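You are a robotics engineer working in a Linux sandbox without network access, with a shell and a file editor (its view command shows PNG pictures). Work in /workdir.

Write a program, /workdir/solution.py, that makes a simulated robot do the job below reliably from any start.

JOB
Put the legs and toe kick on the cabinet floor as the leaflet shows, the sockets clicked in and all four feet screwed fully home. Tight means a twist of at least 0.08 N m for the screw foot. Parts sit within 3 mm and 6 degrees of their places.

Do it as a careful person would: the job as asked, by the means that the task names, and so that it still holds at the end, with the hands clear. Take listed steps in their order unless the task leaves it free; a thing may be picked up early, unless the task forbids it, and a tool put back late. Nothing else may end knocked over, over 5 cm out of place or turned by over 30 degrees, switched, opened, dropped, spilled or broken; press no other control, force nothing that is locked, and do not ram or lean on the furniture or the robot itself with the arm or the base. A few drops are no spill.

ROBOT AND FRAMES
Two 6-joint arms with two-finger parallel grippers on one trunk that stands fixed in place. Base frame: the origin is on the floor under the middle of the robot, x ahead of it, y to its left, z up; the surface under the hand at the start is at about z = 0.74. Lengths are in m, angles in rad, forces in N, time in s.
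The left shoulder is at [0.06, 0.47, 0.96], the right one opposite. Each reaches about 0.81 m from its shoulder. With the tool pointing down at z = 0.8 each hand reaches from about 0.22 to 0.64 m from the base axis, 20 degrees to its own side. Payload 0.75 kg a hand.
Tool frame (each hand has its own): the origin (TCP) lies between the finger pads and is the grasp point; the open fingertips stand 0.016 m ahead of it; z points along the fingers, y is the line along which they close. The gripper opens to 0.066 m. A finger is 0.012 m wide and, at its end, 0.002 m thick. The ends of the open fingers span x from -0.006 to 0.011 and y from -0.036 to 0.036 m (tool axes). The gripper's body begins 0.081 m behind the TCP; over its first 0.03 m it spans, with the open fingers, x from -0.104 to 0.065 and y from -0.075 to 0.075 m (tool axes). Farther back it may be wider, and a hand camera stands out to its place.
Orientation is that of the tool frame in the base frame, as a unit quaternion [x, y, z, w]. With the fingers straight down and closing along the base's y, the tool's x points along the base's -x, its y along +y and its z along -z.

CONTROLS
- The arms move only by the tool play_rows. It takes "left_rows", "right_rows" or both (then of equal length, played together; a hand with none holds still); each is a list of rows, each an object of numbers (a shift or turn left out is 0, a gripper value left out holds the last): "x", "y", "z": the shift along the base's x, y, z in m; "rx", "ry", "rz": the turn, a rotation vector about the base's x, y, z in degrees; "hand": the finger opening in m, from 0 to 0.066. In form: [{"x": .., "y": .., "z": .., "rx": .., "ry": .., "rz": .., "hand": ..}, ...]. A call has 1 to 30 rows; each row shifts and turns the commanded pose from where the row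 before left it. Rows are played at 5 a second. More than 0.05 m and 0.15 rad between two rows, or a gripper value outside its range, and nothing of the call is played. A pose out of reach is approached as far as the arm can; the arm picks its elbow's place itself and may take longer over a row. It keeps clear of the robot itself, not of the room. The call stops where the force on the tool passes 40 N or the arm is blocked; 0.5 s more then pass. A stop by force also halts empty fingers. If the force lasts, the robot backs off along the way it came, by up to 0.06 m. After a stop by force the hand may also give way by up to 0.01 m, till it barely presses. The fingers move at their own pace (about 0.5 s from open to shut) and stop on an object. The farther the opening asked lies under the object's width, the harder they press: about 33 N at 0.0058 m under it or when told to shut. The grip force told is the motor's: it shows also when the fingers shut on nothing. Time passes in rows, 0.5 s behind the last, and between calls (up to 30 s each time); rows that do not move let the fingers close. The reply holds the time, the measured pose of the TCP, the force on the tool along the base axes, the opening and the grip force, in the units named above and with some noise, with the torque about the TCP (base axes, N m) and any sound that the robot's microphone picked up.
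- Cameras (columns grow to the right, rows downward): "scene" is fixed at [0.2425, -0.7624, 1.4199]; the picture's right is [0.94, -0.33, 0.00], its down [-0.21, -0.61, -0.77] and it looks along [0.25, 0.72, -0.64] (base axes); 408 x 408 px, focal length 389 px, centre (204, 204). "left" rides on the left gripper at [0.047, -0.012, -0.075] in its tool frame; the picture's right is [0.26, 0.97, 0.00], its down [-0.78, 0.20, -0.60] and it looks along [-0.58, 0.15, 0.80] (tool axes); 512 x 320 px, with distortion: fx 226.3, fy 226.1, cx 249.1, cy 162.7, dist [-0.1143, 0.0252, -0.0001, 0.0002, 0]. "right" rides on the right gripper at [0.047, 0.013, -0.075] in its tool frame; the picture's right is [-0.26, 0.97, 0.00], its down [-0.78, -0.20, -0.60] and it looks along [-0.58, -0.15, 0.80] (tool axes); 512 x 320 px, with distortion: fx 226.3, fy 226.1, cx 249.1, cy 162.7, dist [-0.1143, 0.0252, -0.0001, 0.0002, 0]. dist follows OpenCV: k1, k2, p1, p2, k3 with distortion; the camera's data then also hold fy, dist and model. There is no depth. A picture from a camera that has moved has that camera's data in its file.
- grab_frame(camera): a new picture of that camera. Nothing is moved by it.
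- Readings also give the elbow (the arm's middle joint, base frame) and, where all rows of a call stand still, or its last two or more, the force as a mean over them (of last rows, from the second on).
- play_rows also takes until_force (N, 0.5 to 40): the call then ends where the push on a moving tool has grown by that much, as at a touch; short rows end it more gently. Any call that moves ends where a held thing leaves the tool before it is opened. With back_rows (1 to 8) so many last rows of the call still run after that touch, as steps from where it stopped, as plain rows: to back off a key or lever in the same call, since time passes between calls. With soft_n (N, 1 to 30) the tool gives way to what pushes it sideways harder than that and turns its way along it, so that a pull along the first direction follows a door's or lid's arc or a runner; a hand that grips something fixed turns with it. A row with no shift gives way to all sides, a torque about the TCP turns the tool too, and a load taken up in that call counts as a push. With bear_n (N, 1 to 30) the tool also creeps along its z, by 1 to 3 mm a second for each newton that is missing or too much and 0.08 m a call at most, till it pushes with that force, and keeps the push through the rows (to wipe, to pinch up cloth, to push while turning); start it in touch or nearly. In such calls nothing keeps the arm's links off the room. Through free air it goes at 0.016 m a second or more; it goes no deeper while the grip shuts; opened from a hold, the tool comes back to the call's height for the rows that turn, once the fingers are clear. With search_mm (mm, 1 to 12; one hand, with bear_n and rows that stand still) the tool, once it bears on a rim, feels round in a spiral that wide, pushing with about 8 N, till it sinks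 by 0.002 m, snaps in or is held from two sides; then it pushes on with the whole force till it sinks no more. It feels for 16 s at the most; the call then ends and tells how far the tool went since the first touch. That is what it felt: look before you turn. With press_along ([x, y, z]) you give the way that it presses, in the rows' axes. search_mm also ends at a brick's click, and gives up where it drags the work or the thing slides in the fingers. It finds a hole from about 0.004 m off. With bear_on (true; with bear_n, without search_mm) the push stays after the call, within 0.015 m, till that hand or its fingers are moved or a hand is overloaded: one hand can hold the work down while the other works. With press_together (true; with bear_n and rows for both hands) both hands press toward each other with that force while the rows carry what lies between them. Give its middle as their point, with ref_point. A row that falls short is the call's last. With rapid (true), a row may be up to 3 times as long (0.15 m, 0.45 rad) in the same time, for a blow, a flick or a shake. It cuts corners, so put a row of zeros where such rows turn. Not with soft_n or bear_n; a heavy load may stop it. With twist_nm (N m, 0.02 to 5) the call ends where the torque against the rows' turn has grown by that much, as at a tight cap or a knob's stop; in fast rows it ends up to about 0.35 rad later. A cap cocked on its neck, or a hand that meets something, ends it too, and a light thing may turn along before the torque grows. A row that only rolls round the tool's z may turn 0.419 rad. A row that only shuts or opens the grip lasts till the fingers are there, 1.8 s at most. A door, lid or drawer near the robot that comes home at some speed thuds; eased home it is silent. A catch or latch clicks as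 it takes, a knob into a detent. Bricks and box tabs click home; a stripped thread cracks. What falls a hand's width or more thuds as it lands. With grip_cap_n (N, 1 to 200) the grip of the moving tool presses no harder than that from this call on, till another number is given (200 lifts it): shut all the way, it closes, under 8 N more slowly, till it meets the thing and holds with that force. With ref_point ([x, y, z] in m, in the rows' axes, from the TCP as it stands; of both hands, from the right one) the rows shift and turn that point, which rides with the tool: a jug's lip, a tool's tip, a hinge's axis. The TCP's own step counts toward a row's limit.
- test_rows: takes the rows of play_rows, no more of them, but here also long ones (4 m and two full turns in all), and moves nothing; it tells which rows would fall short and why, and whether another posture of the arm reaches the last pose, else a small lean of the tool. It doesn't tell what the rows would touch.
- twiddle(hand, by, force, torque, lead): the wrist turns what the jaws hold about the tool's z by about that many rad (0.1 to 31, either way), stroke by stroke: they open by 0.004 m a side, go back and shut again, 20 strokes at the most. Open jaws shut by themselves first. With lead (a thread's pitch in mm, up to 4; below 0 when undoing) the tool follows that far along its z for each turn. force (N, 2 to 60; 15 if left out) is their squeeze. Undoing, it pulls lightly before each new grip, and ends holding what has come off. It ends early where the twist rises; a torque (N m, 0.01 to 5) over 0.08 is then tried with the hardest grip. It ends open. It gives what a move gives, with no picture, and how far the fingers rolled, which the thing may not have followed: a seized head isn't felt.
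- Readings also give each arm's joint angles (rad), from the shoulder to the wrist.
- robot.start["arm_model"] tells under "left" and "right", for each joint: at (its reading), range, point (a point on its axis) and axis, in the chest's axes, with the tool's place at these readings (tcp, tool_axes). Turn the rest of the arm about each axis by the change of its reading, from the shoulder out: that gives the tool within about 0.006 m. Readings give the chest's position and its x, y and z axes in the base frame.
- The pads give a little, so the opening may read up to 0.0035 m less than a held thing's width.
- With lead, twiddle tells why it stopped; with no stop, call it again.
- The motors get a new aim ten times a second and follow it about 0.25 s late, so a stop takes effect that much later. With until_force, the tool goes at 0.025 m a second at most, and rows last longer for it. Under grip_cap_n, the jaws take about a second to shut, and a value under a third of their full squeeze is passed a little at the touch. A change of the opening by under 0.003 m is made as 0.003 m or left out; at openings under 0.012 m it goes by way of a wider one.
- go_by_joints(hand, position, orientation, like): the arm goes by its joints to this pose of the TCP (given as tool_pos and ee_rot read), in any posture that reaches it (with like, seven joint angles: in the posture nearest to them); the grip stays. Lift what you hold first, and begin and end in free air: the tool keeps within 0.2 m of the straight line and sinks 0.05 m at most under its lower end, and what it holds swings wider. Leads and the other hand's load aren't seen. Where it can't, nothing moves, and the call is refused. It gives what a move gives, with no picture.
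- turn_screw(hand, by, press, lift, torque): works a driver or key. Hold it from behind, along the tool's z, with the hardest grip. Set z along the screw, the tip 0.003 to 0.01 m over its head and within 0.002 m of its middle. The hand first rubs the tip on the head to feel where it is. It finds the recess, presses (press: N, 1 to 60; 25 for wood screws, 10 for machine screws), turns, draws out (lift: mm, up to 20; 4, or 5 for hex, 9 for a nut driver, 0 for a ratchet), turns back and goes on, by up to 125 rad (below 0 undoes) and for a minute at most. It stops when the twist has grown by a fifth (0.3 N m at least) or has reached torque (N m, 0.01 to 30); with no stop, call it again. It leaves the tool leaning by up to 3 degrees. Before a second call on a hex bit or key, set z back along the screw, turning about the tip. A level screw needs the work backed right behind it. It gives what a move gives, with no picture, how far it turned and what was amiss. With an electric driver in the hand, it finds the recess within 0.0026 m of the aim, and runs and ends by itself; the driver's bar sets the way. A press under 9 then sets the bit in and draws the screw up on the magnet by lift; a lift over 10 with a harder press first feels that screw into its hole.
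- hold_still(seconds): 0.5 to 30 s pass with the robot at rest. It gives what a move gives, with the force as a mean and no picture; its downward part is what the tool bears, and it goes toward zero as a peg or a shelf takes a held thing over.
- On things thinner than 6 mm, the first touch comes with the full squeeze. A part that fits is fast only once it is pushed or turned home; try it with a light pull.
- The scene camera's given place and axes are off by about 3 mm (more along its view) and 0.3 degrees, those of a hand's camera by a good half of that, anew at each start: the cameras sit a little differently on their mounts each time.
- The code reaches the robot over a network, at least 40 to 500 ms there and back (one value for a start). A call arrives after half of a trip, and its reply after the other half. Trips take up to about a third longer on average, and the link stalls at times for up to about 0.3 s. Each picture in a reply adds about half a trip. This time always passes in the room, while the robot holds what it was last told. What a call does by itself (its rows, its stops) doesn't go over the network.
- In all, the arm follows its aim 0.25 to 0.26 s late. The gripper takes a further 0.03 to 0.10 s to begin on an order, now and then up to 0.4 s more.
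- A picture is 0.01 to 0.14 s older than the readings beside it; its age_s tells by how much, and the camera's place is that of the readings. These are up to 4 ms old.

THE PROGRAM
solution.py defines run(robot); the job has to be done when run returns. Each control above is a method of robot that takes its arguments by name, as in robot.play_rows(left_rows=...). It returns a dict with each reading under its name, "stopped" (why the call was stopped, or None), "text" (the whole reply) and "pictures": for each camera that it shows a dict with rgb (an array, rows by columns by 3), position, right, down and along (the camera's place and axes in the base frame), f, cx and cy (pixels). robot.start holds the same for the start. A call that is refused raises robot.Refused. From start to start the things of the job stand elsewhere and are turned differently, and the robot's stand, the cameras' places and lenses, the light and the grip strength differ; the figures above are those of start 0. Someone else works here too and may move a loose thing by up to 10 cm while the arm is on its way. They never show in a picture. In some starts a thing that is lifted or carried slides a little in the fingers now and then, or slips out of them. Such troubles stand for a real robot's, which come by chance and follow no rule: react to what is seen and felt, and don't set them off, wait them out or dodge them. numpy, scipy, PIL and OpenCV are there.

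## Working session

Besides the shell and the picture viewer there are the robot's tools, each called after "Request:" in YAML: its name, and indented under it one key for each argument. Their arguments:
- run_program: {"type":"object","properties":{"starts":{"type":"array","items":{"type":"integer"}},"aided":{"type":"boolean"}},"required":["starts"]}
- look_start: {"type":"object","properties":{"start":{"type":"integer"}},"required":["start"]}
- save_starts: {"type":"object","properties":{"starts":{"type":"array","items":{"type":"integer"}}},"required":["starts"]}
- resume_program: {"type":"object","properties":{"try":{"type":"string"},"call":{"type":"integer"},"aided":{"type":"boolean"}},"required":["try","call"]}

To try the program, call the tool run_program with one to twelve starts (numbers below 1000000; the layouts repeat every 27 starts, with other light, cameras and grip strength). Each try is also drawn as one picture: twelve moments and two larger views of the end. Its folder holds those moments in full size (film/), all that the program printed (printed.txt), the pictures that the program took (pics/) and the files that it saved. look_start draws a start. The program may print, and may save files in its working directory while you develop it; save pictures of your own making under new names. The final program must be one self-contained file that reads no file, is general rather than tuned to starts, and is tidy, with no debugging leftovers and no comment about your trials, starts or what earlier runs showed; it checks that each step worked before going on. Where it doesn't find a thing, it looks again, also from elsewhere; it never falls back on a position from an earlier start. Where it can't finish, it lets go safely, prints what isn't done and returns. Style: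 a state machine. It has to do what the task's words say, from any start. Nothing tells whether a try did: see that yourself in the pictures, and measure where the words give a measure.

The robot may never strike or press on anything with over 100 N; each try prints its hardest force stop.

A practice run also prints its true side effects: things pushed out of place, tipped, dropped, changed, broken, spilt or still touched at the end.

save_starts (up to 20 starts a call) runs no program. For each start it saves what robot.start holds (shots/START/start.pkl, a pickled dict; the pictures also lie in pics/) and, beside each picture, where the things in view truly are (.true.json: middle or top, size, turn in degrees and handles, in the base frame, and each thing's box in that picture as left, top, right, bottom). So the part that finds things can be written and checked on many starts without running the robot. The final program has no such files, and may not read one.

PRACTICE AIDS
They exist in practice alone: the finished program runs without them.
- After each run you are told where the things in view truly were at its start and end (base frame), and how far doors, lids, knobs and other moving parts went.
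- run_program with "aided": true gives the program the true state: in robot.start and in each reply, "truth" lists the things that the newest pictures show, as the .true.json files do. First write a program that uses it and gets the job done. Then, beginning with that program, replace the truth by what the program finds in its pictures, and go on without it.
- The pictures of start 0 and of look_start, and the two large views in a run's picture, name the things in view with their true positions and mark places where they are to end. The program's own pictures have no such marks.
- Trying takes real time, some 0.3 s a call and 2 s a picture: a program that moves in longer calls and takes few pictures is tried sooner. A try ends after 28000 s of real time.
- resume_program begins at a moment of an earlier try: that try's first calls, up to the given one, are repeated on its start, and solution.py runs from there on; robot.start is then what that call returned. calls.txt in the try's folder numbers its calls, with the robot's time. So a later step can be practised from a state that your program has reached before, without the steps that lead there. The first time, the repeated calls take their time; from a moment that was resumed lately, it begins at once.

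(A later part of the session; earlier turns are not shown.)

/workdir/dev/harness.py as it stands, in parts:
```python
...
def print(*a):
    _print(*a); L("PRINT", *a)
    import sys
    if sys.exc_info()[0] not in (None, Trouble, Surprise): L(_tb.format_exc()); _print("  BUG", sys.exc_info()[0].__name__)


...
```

Request:
run_program:
  starts: [138,139,140,141,142,143,144,145,146,147,148,149]

```text
start 138: the program ran to its end; ended at 1756 s after 771 calls; force stops 2, the hardest at 40 N; side effects: none; picture: runs/083_start138/film.png
truly, at the start (base frame, m): cabinet floor middle [0.399, 0.023, 0.749], turned -89.0 degrees; cabinet leg middle [0.509, 0.34, 0.782], turned -134.0 degrees; cabinet leg middle [0.619, 0.395, 0.782], turned -179.0 degrees; cabinet leg middle [0.472, -0.265, 0.782], turned 87.0 degrees; cabinet leg middle [0.339, -0.303, 0.782], turned -152.0 degrees; toe kick middle [0.621, 0.02, 0.781], turned -90.0 degrees; leg socket middle [0.326, 0.276, 0.76], turned -72.0 degrees; leg socket middle [0.382, 0.38, 0.76], turned -32.0 degrees; leg socket middle [0.517, 0.239, 0.76], turned -107.0 degrees; leg socket middle [0.467, 0.447, 0.76], turned -93.0 degrees; screw foot middle [0.335, -0.207, 0.757], turned -104.0 degrees; screw foot middle [0.552, -0.348, 0.757], turned 103.0 degrees; screw foot middle [0.465, -0.2, 0.757], turned -75.0 degrees; screw foot middle [0.474, -0.349, 0.757], turned -52.0 degrees
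truly, at the end (base frame, m): cabinet floor middle [0.392, 0.016, 0.749], turned -91.0 degrees; cabinet leg middle [0.473, 0.125, 0.806], turned 85.0 degrees; cabinet leg middle [0.343, 0.126, 0.806], turned -33.0 degrees; cabinet leg middle [0.47, -0.095, 0.806], turned 123.0 degrees; cabinet leg middle [0.34, -0.093, 0.806], turned 72.0 degrees; toe kick middle [0.331, 0.016, 0.799], turned -91.0 degrees; leg socket middle [0.343, 0.126, 0.768], turned -103.0 degrees; leg socket middle [0.34, -0.094, 0.768], turned -74.0 degrees; leg socket middle [0.473, 0.125, 0.768], turned 166.0 degrees; leg socket middle [0.47, -0.095, 0.768], turned -99.0 degrees; screw foot middle [0.34, -0.093, 0.847], turned 92.0 degrees; screw foot middle [0.473, 0.125, 0.847], turned -60.0 degrees; screw foot middle [0.47, -0.095, 0.847], turned -46.0 degrees; screw foot middle [0.343, 0.126, 0.847], turned 64.0 degrees

start 139: the program ran to its end; ended at 2095 s after 919 calls; force stops 1, the hardest at 40 N; side effects: none; picture: runs/083_start139/film.png
truly, at the start (base frame, m): cabinet floor middle [0.411, -0.057, 0.749], turned 4.0 degrees; cabinet leg middle [0.471, 0.178, 0.782], turned -131.0 degrees; cabinet leg middle [0.484, 0.243, 0.782], turned -170.0 degrees; cabinet leg middle [0.344, -0.248, 0.782], turned 98.0 degrees; cabinet leg middle [0.689, -0.353, 0.782], turned 166.0 degrees; toe kick middle [0.629, -0.038, 0.781], turned 92.0 degrees; leg socket middle [0.62, 0.177, 0.76], turned 66.0 degrees; leg socket middle [0.368, 0.321, 0.76], turned -92.0 degrees; leg socket middle [0.587, 0.421, 0.76], turned 137.0 degrees; leg socket middle [0.341, 0.226, 0.76], turned 145.0 degrees; screw foot middle [0.46, -0.286, 0.757], turned 143.0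 degrees; screw foot middle [0.282, -0.38, 0.757], turned -111.0 degrees; screw foot middle [0.592, -0.441, 0.757], turned 141.0 degrees; screw foot middle [0.388, -0.416, 0.757], turned 73.0 degrees
truly, at the end (base frame, m): cabinet floor middle [0.356, -0.022, 0.749], turned -80.0 degrees; cabinet leg middle [0.417, 0.1, 0.806], turned 146.0 degrees; cabinet leg middle [0.289, 0.078, 0.806], turned 23.0 degrees; cabinet leg middle [0.325, -0.138, 0.806], turned 116.0 degrees; cabinet leg middle [0.454, -0.117, 0.806], turned -83.0 degrees; toe kick middle [0.297, -0.032, 0.799], turned -80.0 degrees; leg socket middle [0.289, 0.079, 0.768], turned -67.0 degrees; leg socket middle [0.325, -0.138, 0.768], turned -85.0 degrees; leg socket middle [0.454, -0.117, 0.768], turned 146.0 degrees; leg socket middle [0.417, 0.1, 0.768], turned 129.0 degrees; screw foot middle [0.454, -0.117, 0.847], turned -123.0 degrees; screw foot middle [0.325, -0.138, 0.847], turned -104.0 degrees; screw foot middle [0.417, 0.1, 0.847], turned 174.0 degrees; screw foot middle [0.289, 0.078, 0.847], turned -130.0 degrees
SOCKETS: the socket is not where it was

start 140: the program ran to its end; ended at 1551 s after 754 calls; force stops 0; side effects: none; picture: runs/083_start140/film.png
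truly, at the start (base frame, m): cabinet floor middle [0.417, -0.014, 0.749], turned -86.0 degrees; cabinet leg middle [0.422, 0.308, 0.782], turned 30.0 degrees; cabinet leg middle [0.542, 0.266, 0.782], turned 139.0 degrees; cabinet leg middle [0.447, -0.251, 0.782], turned 45.0 degrees; cabinet leg middle [0.538, -0.222, 0.782], turned 164.0 degrees; toe kick middle [0.621, 0.02, 0.781], turned -90.0 degrees; leg socket middle [0.618, 0.293, 0.76], turned -111.0 degrees; leg socket middle [0.408, 0.395, 0.76], turned -91.0 degrees; leg socket middle [0.578, 0.446, 0.76], turned -56.0 degrees; leg socket middle [0.459, 0.222, 0.76], turned 122.0 degrees; screw foot middle [0.642, -0.258, 0.757], turned 109.0 degrees; screw foot middle [0.617, -0.341, 0.757], turned -69.0 degrees; screw foot middle [0.36, -0.319, 0.757], turned 20.0 degrees; screw foot middle [0.35, -0.237, 0.757], turned 18.0 degrees
truly, at the end (base frame, m): cabinet floor middle [0.366, 0.002, 0.749], turned -87.0 degrees; cabinet leg middle [0.31, 0.109, 0.806], turned -166.0 degrees; cabinet leg middle [0.44, 0.117, 0.806], turned -18.0 degrees; cabinet leg middle [0.323, -0.11, 0.806], turned 37.0 degrees; cabinet leg middle [0.453, -0.103, 0.806], turned -148.0 degrees; toe kick middle [0.306, -0.001, 0.799], turned -87.0 degrees; leg socket middle [0.323, -0.111, 0.768], turned -152.0 degrees; leg socket middle [0.44, 0.117, 0.768], turned -165.0 degrees; leg socket middle [0.453, -0.103, 0.768], turned -58.0 degrees; leg socket middle [0.31, 0.109, 0.768], turned 87.0 degrees; screw foot middle [0.31, 0.109, 0.847], turned 61.0 degrees; screw foot middle [0.44, 0.117, 0.847], turned -99.0 degrees; screw foot middle [0.453, -0.103, 0.847], turned 69.0 degrees; screw foot middle [0.323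, -0.11, 0.847], turned -45.0 degrees

start 141: the program ran to its end; ended at 1740 s after 794 calls; force stops 0; side effects: none; picture: runs/083_start141/film.png
truly, at the start (base frame, m): cabinet floor middle [0.41, -0.066, 0.749], turned -89.0 degrees; cabinet leg middle [0.591, 0.113, 0.782], turned 110.0 degrees; cabinet leg middle [0.659, 0.175, 0.782], turned 112.0 degrees; cabinet leg middle [0.296, -0.392, 0.782], turned -22.0 degrees; cabinet leg middle [0.383, -0.325, 0.782], turned 174.0 degrees; toe kick middle [0.621, -0.08, 0.781], turned -90.0 degrees; leg socket middle [0.588, 0.229, 0.76], turned -6.0 degrees; leg socket middle [0.578, 0.321, 0.76], turned -8.0 degrees; leg socket middle [0.462, 0.192, 0.76], turned -12.0 degrees; leg socket middle [0.353, 0.277, 0.76], turned -31.0 degrees; screw foot middle [0.646, -0.366, 0.757], turned -143.0 degrees; screw foot middle [0.527, -0.294, 0.757], turned 63.0 degrees; screw foot middle [0.375, -0.523, 0.757], turned 131.0 degrees; screw foot middle [0.518, -0.374, 0.757], turned 96.0 degrees
truly, at the end (base frame, m): cabinet floor middle [0.357, -0.011, 0.749], turned -89.0 degrees; cabinet leg middle [0.435, 0.1, 0.806], turned -128.0 degrees; cabinet leg middle [0.305, 0.098, 0.806], turned -140.0 degrees; cabinet leg middle [0.309, -0.121, 0.806], turned -22.0 degrees; cabinet leg middle [0.439, -0.119, 0.806], turned -107.0 degrees; toe kick middle [0.296, -0.012, 0.799], turned -89.0 degrees; leg socket middle [0.309, -0.122, 0.768], turned -46.0 degrees; leg socket middle [0.435, 0.101, 0.768], turned -110.0 degrees; leg socket middle [0.305, 0.098, 0.768], turned -34.0 degrees; leg socket middle [0.439, -0.119, 0.768], turned 5.0 degrees; screw foot middle [0.305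, 0.098, 0.847], turned 97.0 degrees; screw foot middle [0.439, -0.119, 0.847], turned 144.0 degrees; screw foot middle [0.435, 0.1, 0.847], turned -145.0 degrees; screw foot middle [0.309, -0.121, 0.847], turned 56.0 degrees

start 142: the program ran to its end; ended at 1720 s after 826 calls; force stops 0; side effects: none; picture: runs/083_start142/film.png
truly, at the start (base frame, m): cabinet floor middle [0.421, -0.152, 0.749], turned -87.0 degrees; cabinet leg middle [0.509, 0.063, 0.782], turned -147.0 degrees; cabinet leg middle [0.419, 0.076, 0.782], turned -40.0 degrees; cabinet leg middle [0.621, -0.412, 0.782], turned 51.0 degrees; cabinet leg middle [0.396, -0.418, 0.782], turned -146.0 degrees; toe kick middle [0.621, -0.13, 0.781], turned -90.0 degrees; leg socket middle [0.322, 0.095, 0.76], turned -63.0 degrees; leg socket middle [0.624, 0.233, 0.76], turned -178.0 degrees; leg socket middle [0.369, 0.226, 0.76], turned 102.0 degrees; leg socket middle [0.281, 0.227, 0.76], turned 97.0 degrees; screw foot middle [0.325, -0.383, 0.757], turned 105.0 degrees; screw foot middle [0.641, -0.337, 0.757], turned 97.0 degrees; screw foot middle [0.556, -0.377, 0.757], turned -86.0 degrees; screw foot middle [0.51, -0.52, 0.757], turned -107.0 degrees
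truly, at the end (base frame, m): cabinet floor middle [0.343, -0.011, 0.749], turned -88.0 degrees; cabinet leg middle [0.42, 0.1, 0.806], turned 112.0 degrees; cabinet leg middle [0.29, 0.097, 0.806], turned -154.0 degrees; cabinet leg middle [0.296, -0.123, 0.806], turned 50.0 degrees; cabinet leg middle [0.426, -0.119, 0.806], turned -65.0 degrees; toe kick middle [0.282, -0.013, 0.799], turned -88.0 degrees; leg socket middle [0.29, 0.097, 0.768], turned 177.0 degrees; leg socket middle [0.426, -0.119, 0.768], turned -146.0 degrees; leg socket middle [0.296, -0.123, 0.768], turned -128.0 degrees; leg socket middle [0.42, 0.101, 0.768], turned 26.0 degrees; screw foot middle [0.296, -0.123, 0.847], turned 64.0 degrees; screw foot middle [0.29, 0.097, 0.847], turned 63.0 degrees; screw foot middle [0.426, -0.119, 0.847], turned -6.0 degrees; screw foot middle [0.42, 0.1, 0.847], turned 101.0 degrees

start 143: the program ran to its end; ended at 1796 s after 804 calls; force stops 1, the hardest at 40 N; side effects: none; picture: runs/083_start143/film.png
truly, at the start (base frame, m): cabinet floor middle [0.462, 0.031, 0.749], turned -90.0 degrees; cabinet leg middle [0.622, 0.372, 0.782], turned 48.0 degrees; cabinet leg middle [0.56, 0.278, 0.782], turned -21.0 degrees; cabinet leg middle [0.486, -0.17, 0.782], turned -6.0 degrees; cabinet leg middle [0.616, -0.248, 0.782], turned 30.0 degrees; toe kick middle [0.662, 0.107, 0.781], turned 98.0 degrees; leg socket middle [0.386, 0.252, 0.76], turned 137.0 degrees; leg socket middle [0.497, 0.45, 0.76], turned -112.0 degrees; leg socket middle [0.479, 0.258, 0.76], turned -76.0 degrees; leg socket middle [0.397, 0.407, 0.76], turned -13.0 degrees; screw foot middle [0.418, -0.178, 0.757], turned -24.0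 degrees; screw foot middle [0.474, -0.285, 0.757], turned -75.0 degrees; screw foot middle [0.36, -0.277, 0.757], turned -105.0 degrees; screw foot middle [0.583, -0.423, 0.757], turned 61.0 degrees
truly, at the end (base frame, m): cabinet floor middle [0.388, 0.017, 0.749], turned -96.0 degrees; cabinet leg middle [0.351, 0.131, 0.806], turned -95.0 degrees; cabinet leg middle [0.48, 0.117, 0.806], turned 174.0 degrees; cabinet leg middle [0.455, -0.102, 0.806], turned 18.0 degrees; cabinet leg middle [0.326, -0.087, 0.806], turned -71.0 degrees; toe kick middle [0.328, 0.023, 0.799], turned -97.0 degrees; leg socket middle [0.351, 0.132, 0.768], turned 107.0 degrees; leg socket middle [0.455, -0.102, 0.768], turned -107.0 degrees; leg socket middle [0.326, -0.087, 0.768], turned -104.0 degrees; leg socket middle [0.48, 0.117, 0.768], turned -131.0 degrees; screw foot middle [0.455, -0.102, 0.847], turned -20.0 degrees; screw foot middle [0.351, 0.131, 0.847], turned 163.0 degrees; screw foot middle [0.326, -0.087, 0.847], turned -142.0 degrees; screw foot middle [0.48, 0.117, 0.847], turned -156.0 degrees
FEET: the foot is not where it was

start 144: the program ran to its end; ended at 1795 s after 847 calls; force stops 1, the hardest at 40 N; side effects: none; picture: runs/083_start144/film.png
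truly, at the start (base frame, m): cabinet floor middle [0.425, -0.055, 0.749], turned -88.0 degrees; cabinet leg middle [0.486, 0.17, 0.782], turned -100.0 degrees; cabinet leg middle [0.405, 0.147, 0.782], turned 49.0 degrees; cabinet leg middle [0.588, -0.304, 0.782], turned -21.0 degrees; cabinet leg middle [0.429, -0.427, 0.782], turned 130.0 degrees; toe kick middle [0.621, -0.08, 0.781], turned -90.0 degrees; leg socket middle [0.409, 0.276, 0.76], turned 27.0 degrees; leg socket middle [0.313, 0.247, 0.76], turned 146.0 degrees; leg socket middle [0.618, 0.19, 0.76], turned 60.0 degrees; leg socket middle [0.512, 0.341, 0.76], turned 48.0 degrees; screw foot middle [0.56, -0.414, 0.757], turned -130.0 degrees; screw foot middle [0.335, -0.443, 0.757], turned -125.0 degrees; screw foot middle [0.456, -0.287, 0.757], turned -1.0 degrees; screw foot middle [0.343, -0.279, 0.757], turned -15.0 degrees
truly, at the end (base frame, m): cabinet floor middle [0.35, -0.057, 0.749], turned -80.0 degrees; cabinet leg middle [0.282, 0.042, 0.806], turned 83.0 degrees; cabinet leg middle [0.41, 0.064, 0.806], turned -153.0 degrees; cabinet leg middle [0.448, -0.152, 0.806], turned -68.0 degrees; cabinet leg middle [0.32, -0.174, 0.806], turned 46.0 degrees; toe kick middle [0.29, -0.068, 0.799], turned -80.0 degrees; leg socket middle [0.448, -0.152, 0.768], turned 57.0 degrees; leg socket middle [0.282, 0.042, 0.768], turned 144.0 degrees; leg socket middle [0.32, -0.174, 0.768], turned 33.0 degrees; leg socket middle [0.41, 0.065, 0.768], turned -39.0 degrees; screw foot middle [0.41, 0.064, 0.847], turned -70.0 degrees; screw foot middle [0.282, 0.042, 0.847], turned 20.0 degrees; screw foot middle [0.448, -0.152, 0.847], turned -57.0 degrees; screw foot middle [0.32,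 -0.174, 0.847], turned 161.0 degrees
SOCKETS: the left hand missed the socket

start 145: the program ran to its end; ended at 1825 s after 829 calls; force stops 0; side effects: none; picture: runs/083_start145/film.png
truly, at the start (base frame, m): cabinet floor middle [0.47, 0.07, 0.749], turned -90.0 degrees; cabinet leg middle [0.434, 0.349, 0.782], turned -16.0 degrees; cabinet leg middle [0.471, 0.282, 0.782], turned 128.0 degrees; cabinet leg middle [0.633, -0.119, 0.782], turned -73.0 degrees; cabinet leg middle [0.422, -0.114, 0.782], turned -98.0 degrees; toe kick middle [0.671, 0.07, 0.781], turned -90.0 degrees; leg socket middle [0.391, 0.474, 0.76], turned -40.0 degrees; leg socket middle [0.357, 0.352, 0.76], turned 138.0 degrees; leg socket middle [0.577, 0.418, 0.76], turned -14.0 degrees; leg socket middle [0.636, 0.292, 0.76], turned -29.0 degrees; screw foot middle [0.44, -0.197, 0.757], turned -136.0 degrees; screw foot middle [0.48, -0.388, 0.757], turned -76.0 degrees; screw foot middle [0.412, -0.314, 0.757], turned 98.0 degrees; screw foot middle [0.561, -0.266, 0.757], turned 170.0 degrees
truly, at the end (base frame, m): cabinet floor middle [0.387, -0.005, 0.749], turned -93.0 degrees; cabinet leg middle [0.342, 0.107, 0.806], turned -99.0 degrees; cabinet leg middle [0.472, 0.101, 0.806], turned -12.0 degrees; cabinet leg middle [0.332, -0.113, 0.806], turned -137.0 degrees; cabinet leg middle [0.462, -0.119, 0.806], turned -102.0 degrees; toe kick middle [0.326, -0.002, 0.799], turned -93.0 degrees; leg socket middle [0.461, -0.119, 0.768], turned -41.0 degrees; leg socket middle [0.342, 0.107, 0.768], turned 103.0 degrees; leg socket middle [0.472, 0.101, 0.768], turned -127.0 degrees; leg socket middle [0.332, -0.113, 0.768], turned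 -60.0 degrees; screw foot middle [0.462, -0.119, 0.847], turned -101.0 degrees; screw foot middle [0.472, 0.101, 0.847], turned -92.0 degrees; screw foot middle [0.332, -0.113, 0.847], turned 25.0 degrees; screw foot middle [0.342, 0.107, 0.847], turned -108.0 degrees
SOCKETS: the leg is not where it was

start 146: the program ran to its end; ended at 1611 s after 753 calls; force stops 0; side effects: none; picture: runs/083_start146/film.png
truly, at the start (base frame, m): cabinet floor middle [0.416, -0.05, 0.749], turned -87.0 degrees; cabinet leg middle [0.688, -0.146, 0.782], turned 23.0 degrees; cabinet leg middle [0.445, 0.232, 0.782], turned 166.0 degrees; cabinet leg middle [0.552, -0.287, 0.782], turned 55.0 degrees; cabinet leg middle [0.445, -0.312, 0.782], turned 158.0 degrees; toe kick middle [0.621, -0.08, 0.781], turned -90.0 degrees; leg socket middle [0.473, 0.363, 0.76], turned -45.0 degrees; leg socket middle [0.311, 0.302, 0.76], turned -134.0 degrees; leg socket middle [0.551, 0.231, 0.76], turned -173.0 degrees; leg socket middle [0.663, 0.132, 0.76], turned 142.0 degrees; screw foot middle [0.555, -0.471, 0.757], turned 90.0 degrees; screw foot middle [0.307, -0.361, 0.757], turned 159.0 degrees; screw foot middle [0.43, -0.521, 0.757], turned 168.0 degrees; screw foot middle [0.424, -0.39, 0.757], turned 72.0 degrees
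truly, at the end (base frame, m): cabinet floor middle [0.363, -0.008, 0.749], turned -88.0 degrees; cabinet leg middle [0.308, 0.1, 0.806], turned -34.0 degrees; cabinet leg middle [0.438, 0.105, 0.806], turned 50.0 degrees; cabinet leg middle [0.318, -0.12, 0.806], turned 73.0 degrees; cabinet leg middle [0.448, -0.114, 0.806], turned -159.0 degrees; toe kick middle [0.302, -0.011, 0.799], turned -88.0 degrees; leg socket middle [0.438, 0.105, 0.768], turned -149.0 degrees; leg socket middle [0.308, 0.1, 0.768], turned -156.0 degrees; leg socket middle [0.448, -0.114, 0.768], turned -133.0 degrees; leg socket middle [0.318, -0.12, 0.768], turned 104.0 degrees; screw foot middle [0.308, 0.1, 0.847], turned -20.0 degrees; screw foot middle [0.318, -0.12, 0.847], turned 132.0 degrees; screw foot middle [0.438, 0.105, 0.847], turned 29.0 degrees; screw foot middle [0.448, -0.114, 0.847], turned 125.0 degrees

start 147: the program ran to its end; ended at 2070 s after 872 calls; force stops 0; side effects: none; picture: runs/083_start147/film.png
truly, at the start (base frame, m): cabinet floor middle [0.402, 0.028, 0.749], turned -91.0 degrees; cabinet leg middle [0.469, 0.373, 0.782], turned 86.0 degrees; cabinet leg middle [0.487, 0.229, 0.782], turned -178.0 degrees; cabinet leg middle [0.633, 0.21, 0.782], turned 65.0 degrees; cabinet leg middle [0.621, -0.307, 0.782], turned 38.0 degrees; toe kick middle [0.587, -0.008, 0.781], turned -90.0 degrees; leg socket middle [0.331, 0.268, 0.76], turned -81.0 degrees; leg socket middle [0.657, 0.314, 0.76], turned -109.0 degrees; leg socket middle [0.386, 0.425, 0.76], turned -82.0 degrees; leg socket middle [0.562, 0.324, 0.76], turned 165.0 degrees; screw foot middle [0.427, -0.214, 0.757], turned -119.0 degrees; screw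 foot middle [0.531, -0.396, 0.757], turned 13.0 degrees; screw foot middle [0.338, -0.324, 0.757], turned 13.0 degrees; screw foot middle [0.531, -0.268, 0.757], turned -14.0 degrees
truly, at the end (base frame, m): cabinet floor middle [0.359, -0.007, 0.749], turned -92.0 degrees; cabinet leg middle [0.313, 0.105, 0.806], turned -117.0 degrees; cabinet leg middle [0.443, 0.1, 0.806], turned 65.0 degrees; cabinet leg middle [0.434, -0.12, 0.806], turned 67.0 degrees; cabinet leg middle [0.305, -0.115, 0.806], turned -126.0 degrees; toe kick middle [0.298, -0.004, 0.799], turned -92.0 degrees; leg socket middle [0.313, 0.105, 0.768], turned -108.0 degrees; leg socket middle [0.304, -0.115, 0.768], turned -168.0 degrees; leg socket middle [0.434, -0.12, 0.768], turned -83.0 degrees; leg socket middle [0.443, 0.1, 0.768], turned 52.0 degrees; screw foot middle [0.434, -0.12, 0.847], turned -66.0 degrees; screw foot middle [0.443, 0.1, 0.847], turned -142.0 degrees; screw foot middle [0.305, -0.115, 0.847], turned -165.0 degrees; screw foot middle [0.313, 0.105, 0.847], turned 136.0 degrees

start 148: the program ran to its end; ended at 1789 s after 791 calls; force stops 0; side effects: none; picture: runs/083_start148/film.png
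truly, at the start (base frame, m): cabinet floor middle [0.423, 0.09, 0.749], turned -84.0 degrees; cabinet leg middle [0.381, 0.421, 0.782], turned -131.0 degrees; cabinet leg middle [0.65, 0.323, 0.782], turned -14.0 degrees; cabinet leg middle [0.418, -0.161, 0.782], turned -82.0 degrees; cabinet leg middle [0.51, -0.181, 0.782], turned -150.0 degrees; toe kick middle [0.621, 0.07, 0.781], turned -90.0 degrees; leg socket middle [0.379, 0.348, 0.76], turned 8.0 degrees; leg socket middle [0.578, 0.351, 0.76], turned 90.0 degrees; leg socket middle [0.511, 0.479, 0.76], turned 153.0 degrees; leg socket middle [0.389, 0.532, 0.76], turned -3.0 degrees; screw foot middle [0.339, -0.15, 0.757], turned 95.0 degrees; screw foot middle [0.399, -0.246, 0.757], turned -120.0 degrees; screw foot middle [0.561, -0.261, 0.757], turned 82.0 degrees; screw foot middle [0.321, -0.217, 0.757], turned 93.0 degrees
truly, at the end (base frame, m): cabinet floor middle [0.351, 0.052, 0.749], turned -98.0 degrees; cabinet leg middle [0.317, 0.167, 0.806], turned 166.0 degrees; cabinet leg middle [0.446, 0.149, 0.806], turned -161.0 degrees; cabinet leg middle [0.415, -0.069, 0.806], turned -68.0 degrees; cabinet leg middle [0.286, -0.05, 0.806], turned -132.0 degrees; toe kick middle [0.291, 0.06, 0.799], turned -98.0 degrees; leg socket middle [0.317, 0.168, 0.768], turned 2.0 degrees; leg socket middle [0.446, 0.149, 0.768], turned -18.0 degrees; leg socket middle [0.286, -0.05, 0.768], turned 92.0 degrees; leg socket middle [0.415, -0.069, 0.768], turned -30.0 degrees; screw foot middle [0.415, -0.069, 0.847], turned 100.0 degrees; screw foot middle [0.317, 0.167, 0.847], turned 164.0 degrees; screw foot middle [0.446, 0.149, 0.847], turned -100.0 degrees; screw foot middle [0.286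, -0.05, 0.847], turned 97.0 degrees

start 149: the program ran to its end; ended at 1781 s after 825 calls; force stops 0; side effects: none; picture: runs/083_start149/film.png
truly, at the start (base frame, m): cabinet floor middle [0.416, -0.041, 0.749], turned -93.0 degrees; cabinet leg middle [0.665, 0.255, 0.782], turned -25.0 degrees; cabinet leg middle [0.499, 0.407, 0.782], turned -123.0 degrees; cabinet leg middle [0.57, -0.319, 0.782], turned -159.0 degrees; cabinet leg middle [0.567, -0.239, 0.782], turned -149.0 degrees; toe kick middle [0.621, -0.03, 0.781], turned -90.0 degrees; leg socket middle [0.67, 0.337, 0.76], turned 69.0 degrees; leg socket middle [0.382, 0.394, 0.76], turned 146.0 degrees; leg socket middle [0.58, 0.189, 0.76], turned -127.0 degrees; leg socket middle [0.383, 0.272, 0.76], turned -116.0 degrees; screw foot middle [0.312, -0.336, 0.757], turned -160.0 degrees; screw foot middle [0.462, -0.27, 0.757], turned -77.0 degrees; screw foot middle [0.44, -0.369, 0.757], turned 155.0 degrees; screw foot middle [0.663, -0.332, 0.757], turned 135.0 degrees
truly, at the end (base frame, m): cabinet floor middle [0.365, -0.015, 0.749], turned -97.0 degrees; cabinet leg middle [0.329, 0.1, 0.806], turned -91.0 degrees; cabinet leg middle [0.458, 0.084, 0.806], turned 72.0 degrees; cabinet leg middle [0.303, -0.118, 0.806], turned -140.0 degrees; cabinet leg middle [0.432, -0.134, 0.806], turned -135.0 degrees; toe kick middle [0.305, -0.007, 0.799], turned -97.0 degrees; leg socket middle [0.432, -0.134, 0.768], turned 86.0 degrees; leg socket middle [0.458, 0.085, 0.768], turned 27.0 degrees; leg socket middle [0.303, -0.118, 0.768], turned -162.0 degrees; leg socket middle [0.329, 0.1, 0.768], turned -155.0 degrees; screw foot middle [0.303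, -0.118, 0.847], turned 164.0 degrees; screw foot middle [0.432, -0.134, 0.847], turned -43.0 degrees; screw foot middle [0.329, 0.1, 0.847], turned 114.0 degrees; screw foot middle [0.458, 0.084, 0.847], turned 113.0 degrees
FEET: the right hand missed the foot
```

```bash
cd /workdir && python - <<'E'
import cv2,glob,numpy as np
ims=[]
for s in range(138,150):
    f=sorted(glob.glob(f'runs/083_start{s}/film/*.png'))[-1]
    im=cv2.imread(f); im=cv2.resize(im,(408,408))
    im=(255*(im/255.)**.75).astype(np.uint8)
    cv2.putText(im,str(s),(6,22),0,.7,(0,255,255),2); ims.append(im)
cv2.imwrite('v/a.png',np.vstack([np.hstack(ims[i:i+4]) for i in (0,4,8)]))
E
cmp solution.py runs/083_start138/solution.py && echo same; for s in 138 139 143 144; do echo == $s; grep -i -B1 -A1 "stop\|force" runs/083_start$s/calls.txt | head -12; done; head -3 runs/083_start149/calls.txt
```

```text
same
== 138
== 139
== 143
== 144
1 0.8 s go_by_joints
2 6.6 s play_rows
3 7.3 s go_by_joints
```

View /workdir/v/a.png

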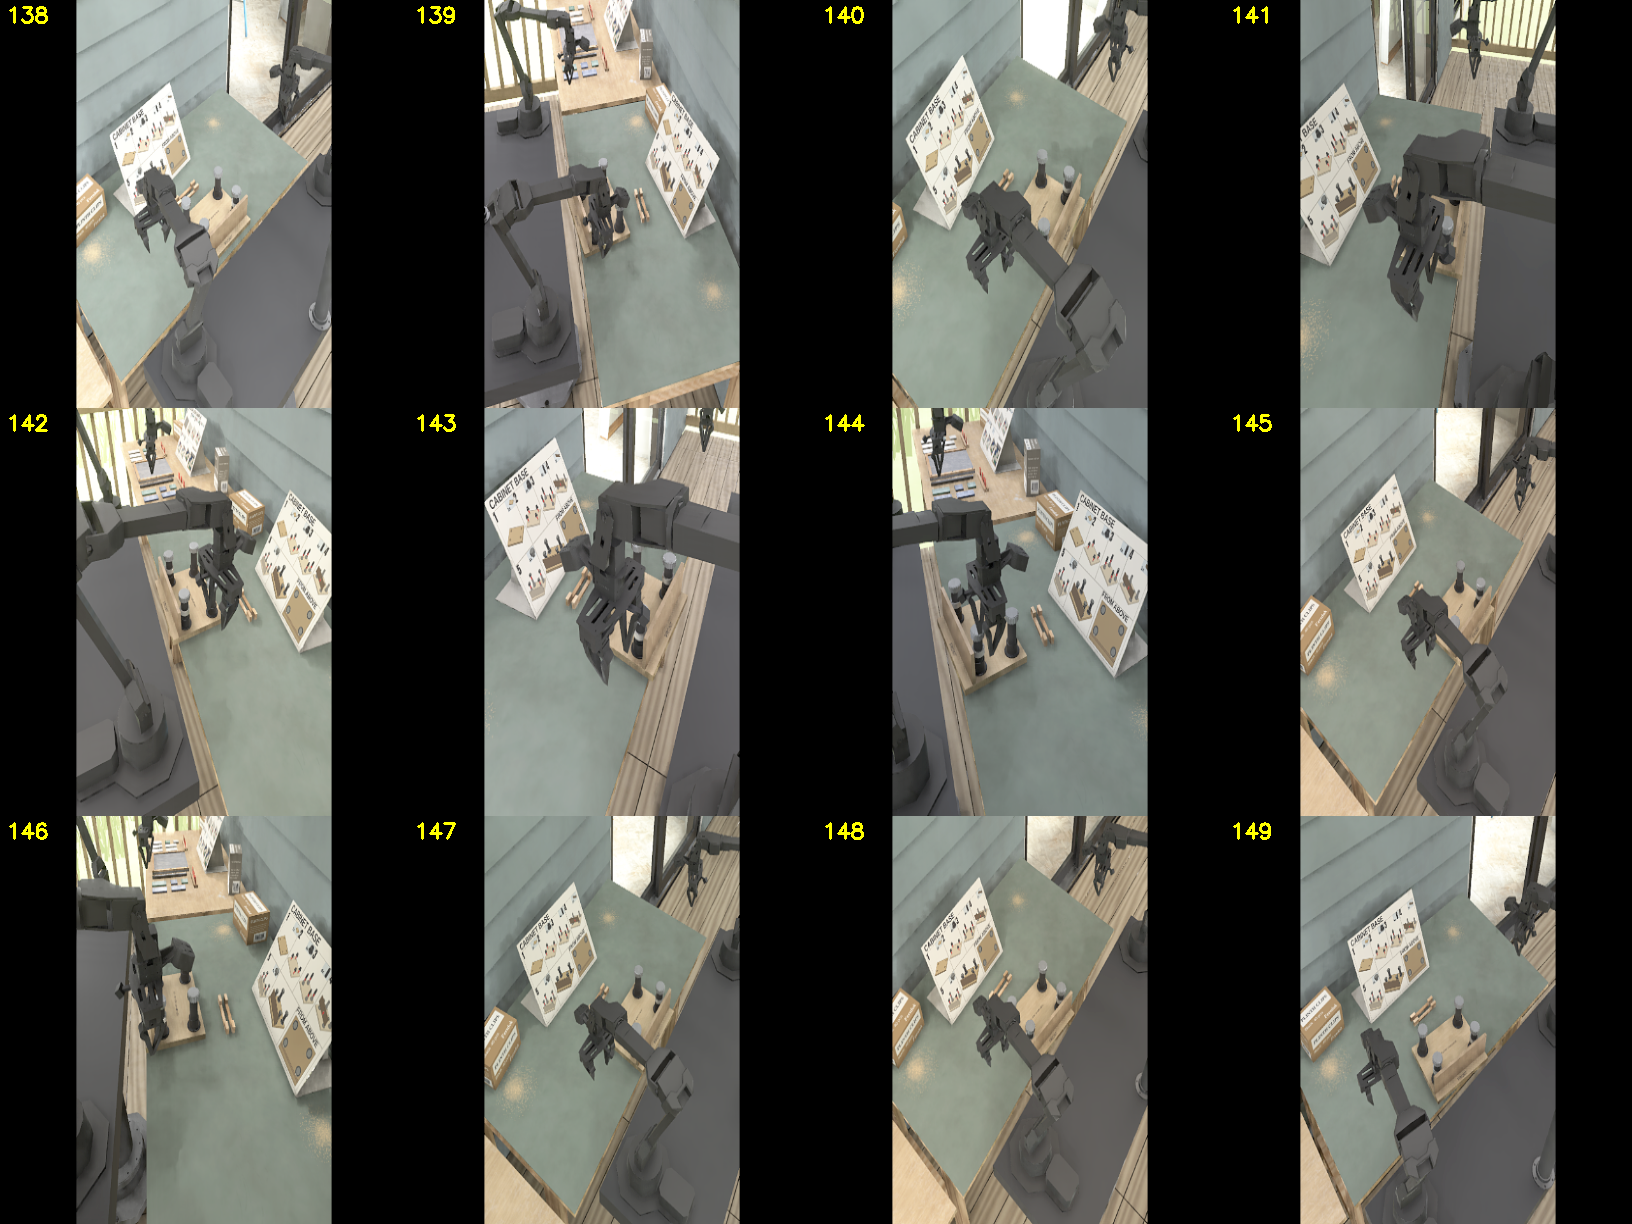

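```bash
cd /workdir && python - <<'E'
import cv2,glob,os,numpy as np
ims=[]
for s in range(138,150):
    fs=sorted(glob.glob(f'runs/083_start{s}/pics/*.png'),key=lambda f:int(os.path.basename(f).split('_')[0]))
    im=cv2.imread(fs[-2]); im=(255*(im/255.)**.7).astype(np.uint8)
    cv2.putText(im,str(s),(6,310),0,.7,(0,255,255),2); ims.append(im)
cv2.imwrite('v/a.png',np.vstack([np.hstack(ims[i:i+3]) for i in (0,3,6,9)]))
# pictures just before and after each stock-taking that follows a missed grip
import re
for s in (144,149):
    L=[l.split() for l in open(f'runs/083_start{s}/calls.txt')]
    idx=[i for i in range(len(L)-1) if L[i][3]=='go_by_joints' and L[i+1][3]=='go_by_joints']
    grabs=[i for i,l in enumerate(L) if l[3]=='grab_frame']
    fs=sorted([f for f in glob.glob(f'runs/083_start{s}/pics/*.png') if '/000_' not in f],key=lambda f:int(os.path.basename(f).split('_')[0]))
    print(s,idx,len(grabs),len(fs))
    k=sum(g<idx[0] for g in grabs)
    row=[cv2.imread(f) for f in fs[k-1:k+8]]
    for im,f in zip(row,fs[k-1:k+8]): cv2.putText(im,os.path.basename(f),(6,310),0,.6,(0,255,255),2)
    cv2.imwrite(f'v/m{s}.png',np.vstack([np.hstack(row[i:i+3]) for i in (0,3,6)]))
E
```

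```text
144 [201] 143 143
149 [] 144 144Traceback (most recent call last):
  File "<stdin>", line 16, in <module>
  File "<stdin>", line 16, in <genexpr>
IndexError: list index out of range
```

View /workdir/v/a.png

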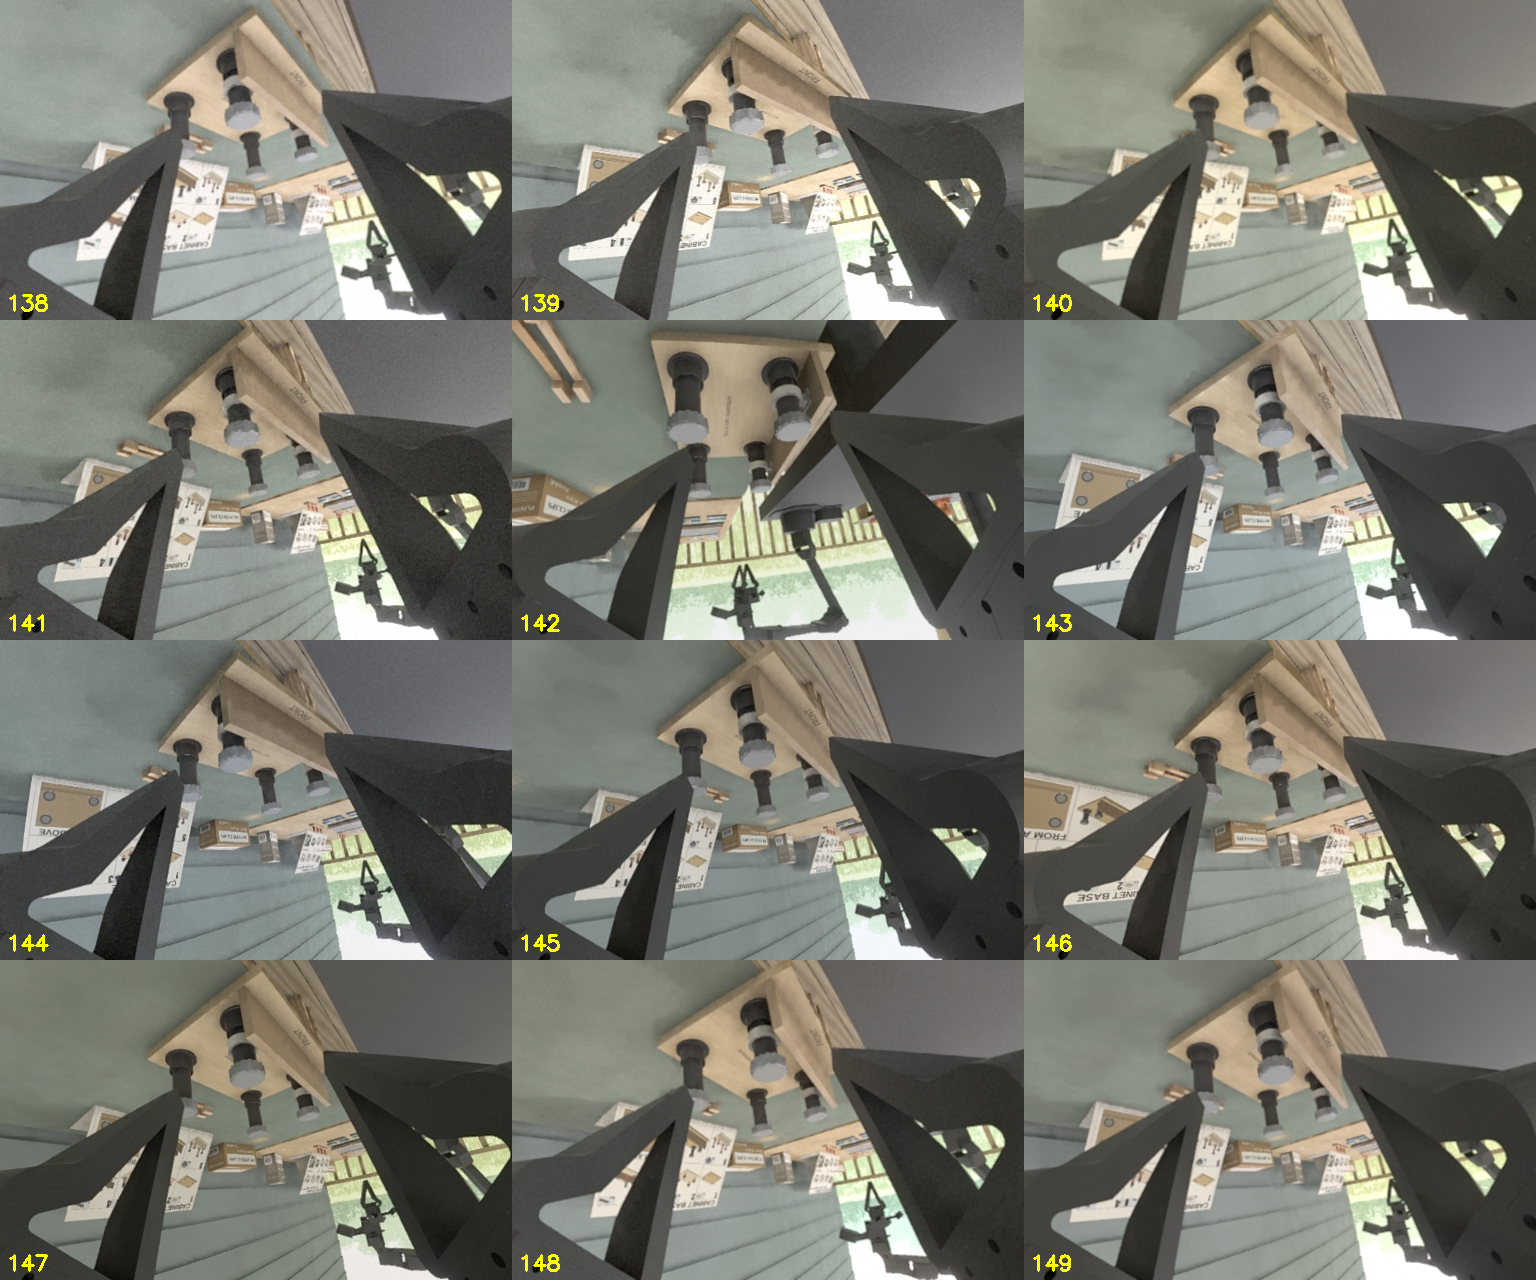

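```bash
cd /workdir && python - <<'E'
import cv2,glob,os,numpy as np
rows=[]
for s in (144,149):
    L=[l.split() for l in open(f'runs/083_start{s}/calls.txt')]
    grabs=[i for i,l in enumerate(L) if l[3]=='grab_frame']
    fs=sorted([f for f in glob.glob(f'runs/083_start{s}/pics/*.png') if '/000_' not in f],key=lambda f:int(os.path.basename(f).split('_')[0]))
    # a stock-taking: a run of twelve pictures with at most five calls between them
    ks=[k for k in range(30,len(grabs)-12) if max(np.diff(grabs[k:k+12]))<=4]
    print(s,ks,[os.path.basename(fs[k]) for k in ks])
    k=ks[0]
    row=[]
    for f in fs[k-2:k+7]:
        im=cv2.imread(f); im=(255*(im/255.)**.7).astype(np.uint8); cv2.putText(im,f'{s} '+os.path.basename(f),(6,310),0,.6,(0,255,255),2); row.append(im)
    cv2.imwrite(f'v/m{s}.png',np.vstack([np.hstack(row[i:i+3]) for i in (0,3,6)]))
E
```

```text
144 [46, 47] ['243_left.png', '245_left.png']
149 [88, 89] ['511_right.png', '513_right.png']
```

View /workdir/v/m144.png

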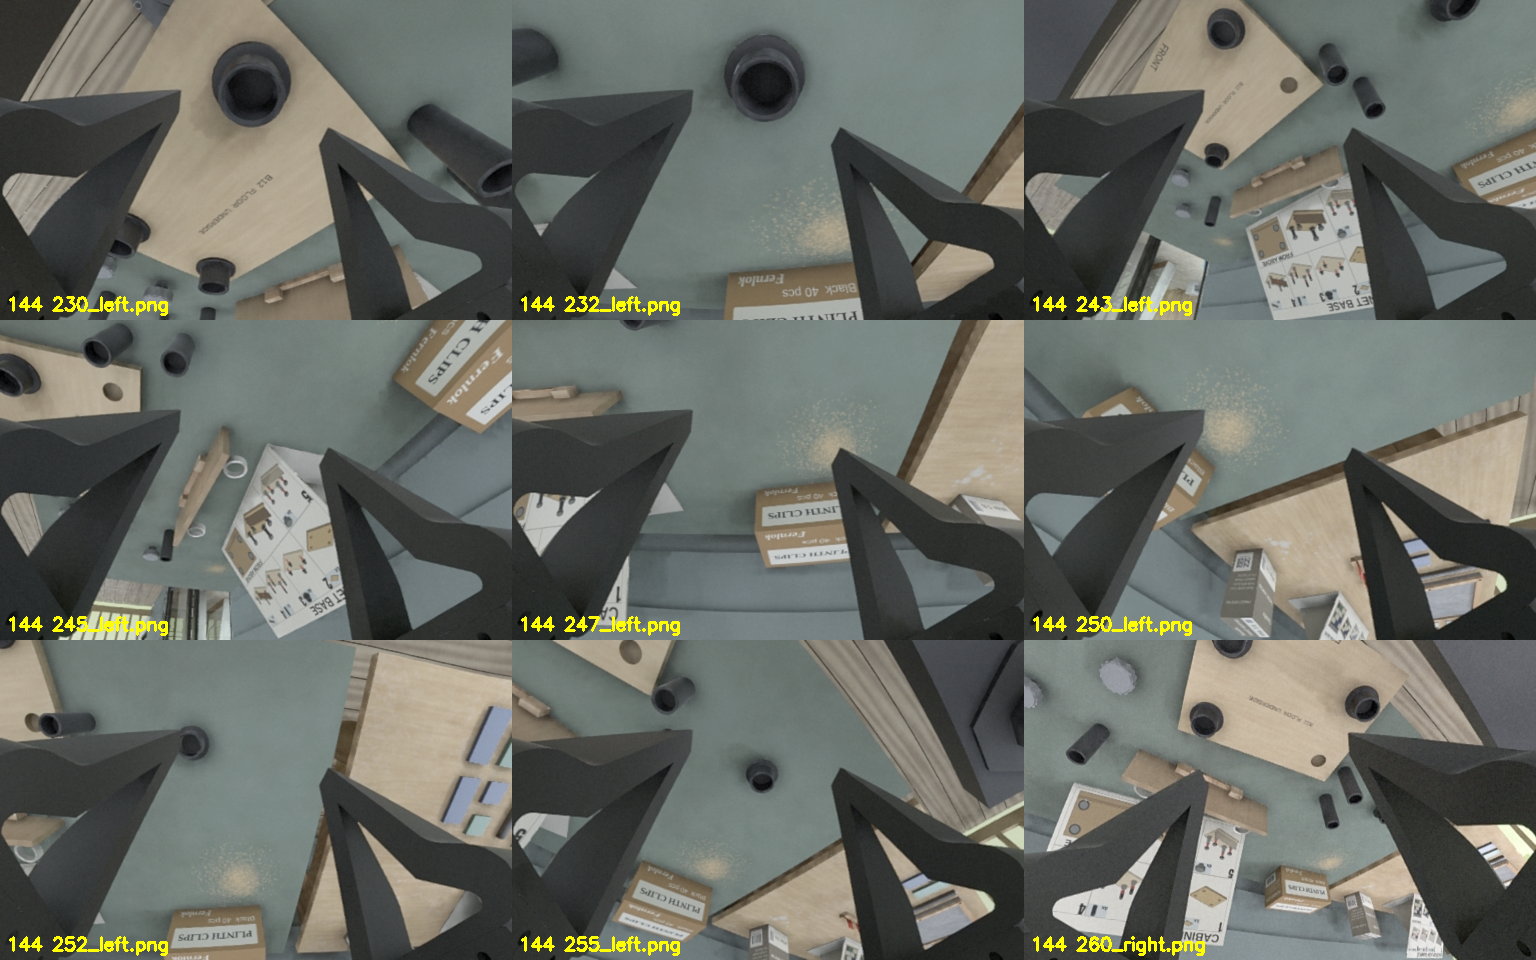

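View /workdir/v/m149.png

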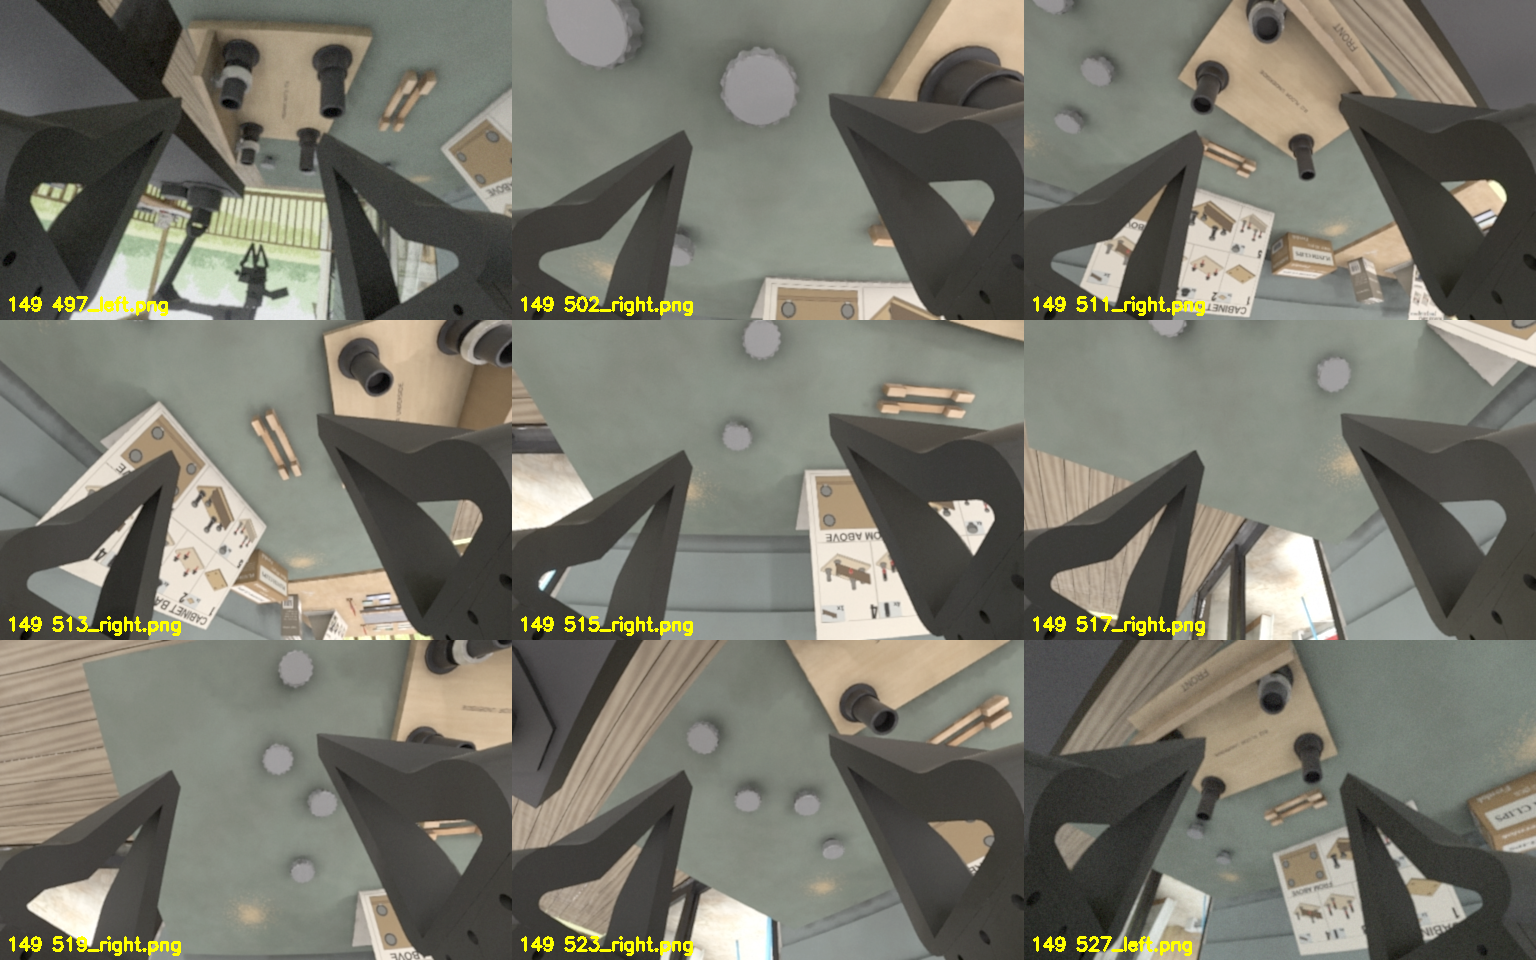

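```bash
cd /workdir && cmp solution.py runs/083_start149/solution.py && echo "identical to the tried file"; grep -n -i "trial\|debug\|todo\|earlier run\|start [0-9]\|truth\|pickle\|open(\|imwrite\|sleep" solution.py; grep -n "^import\|^from" solution.py; cat runs/083_start*/printed.txt
```

```text
identical to the tried file
7:from contextlib import contextmanager, suppress
8:from enum import Enum, auto
9:from functools import lru_cache, partial
10:from itertools import islice, product
12:import cv2
13:import numpy as np
14:from scipy.optimize import least_squares
15:from scipy.spatial.transform import Rotation
SOCKETS: the socket is not where it was
FEET: the foot is not where it was
SOCKETS: the left hand missed the socket
SOCKETS: the leg is not where it was
FEET: the right hand missed the foot
```

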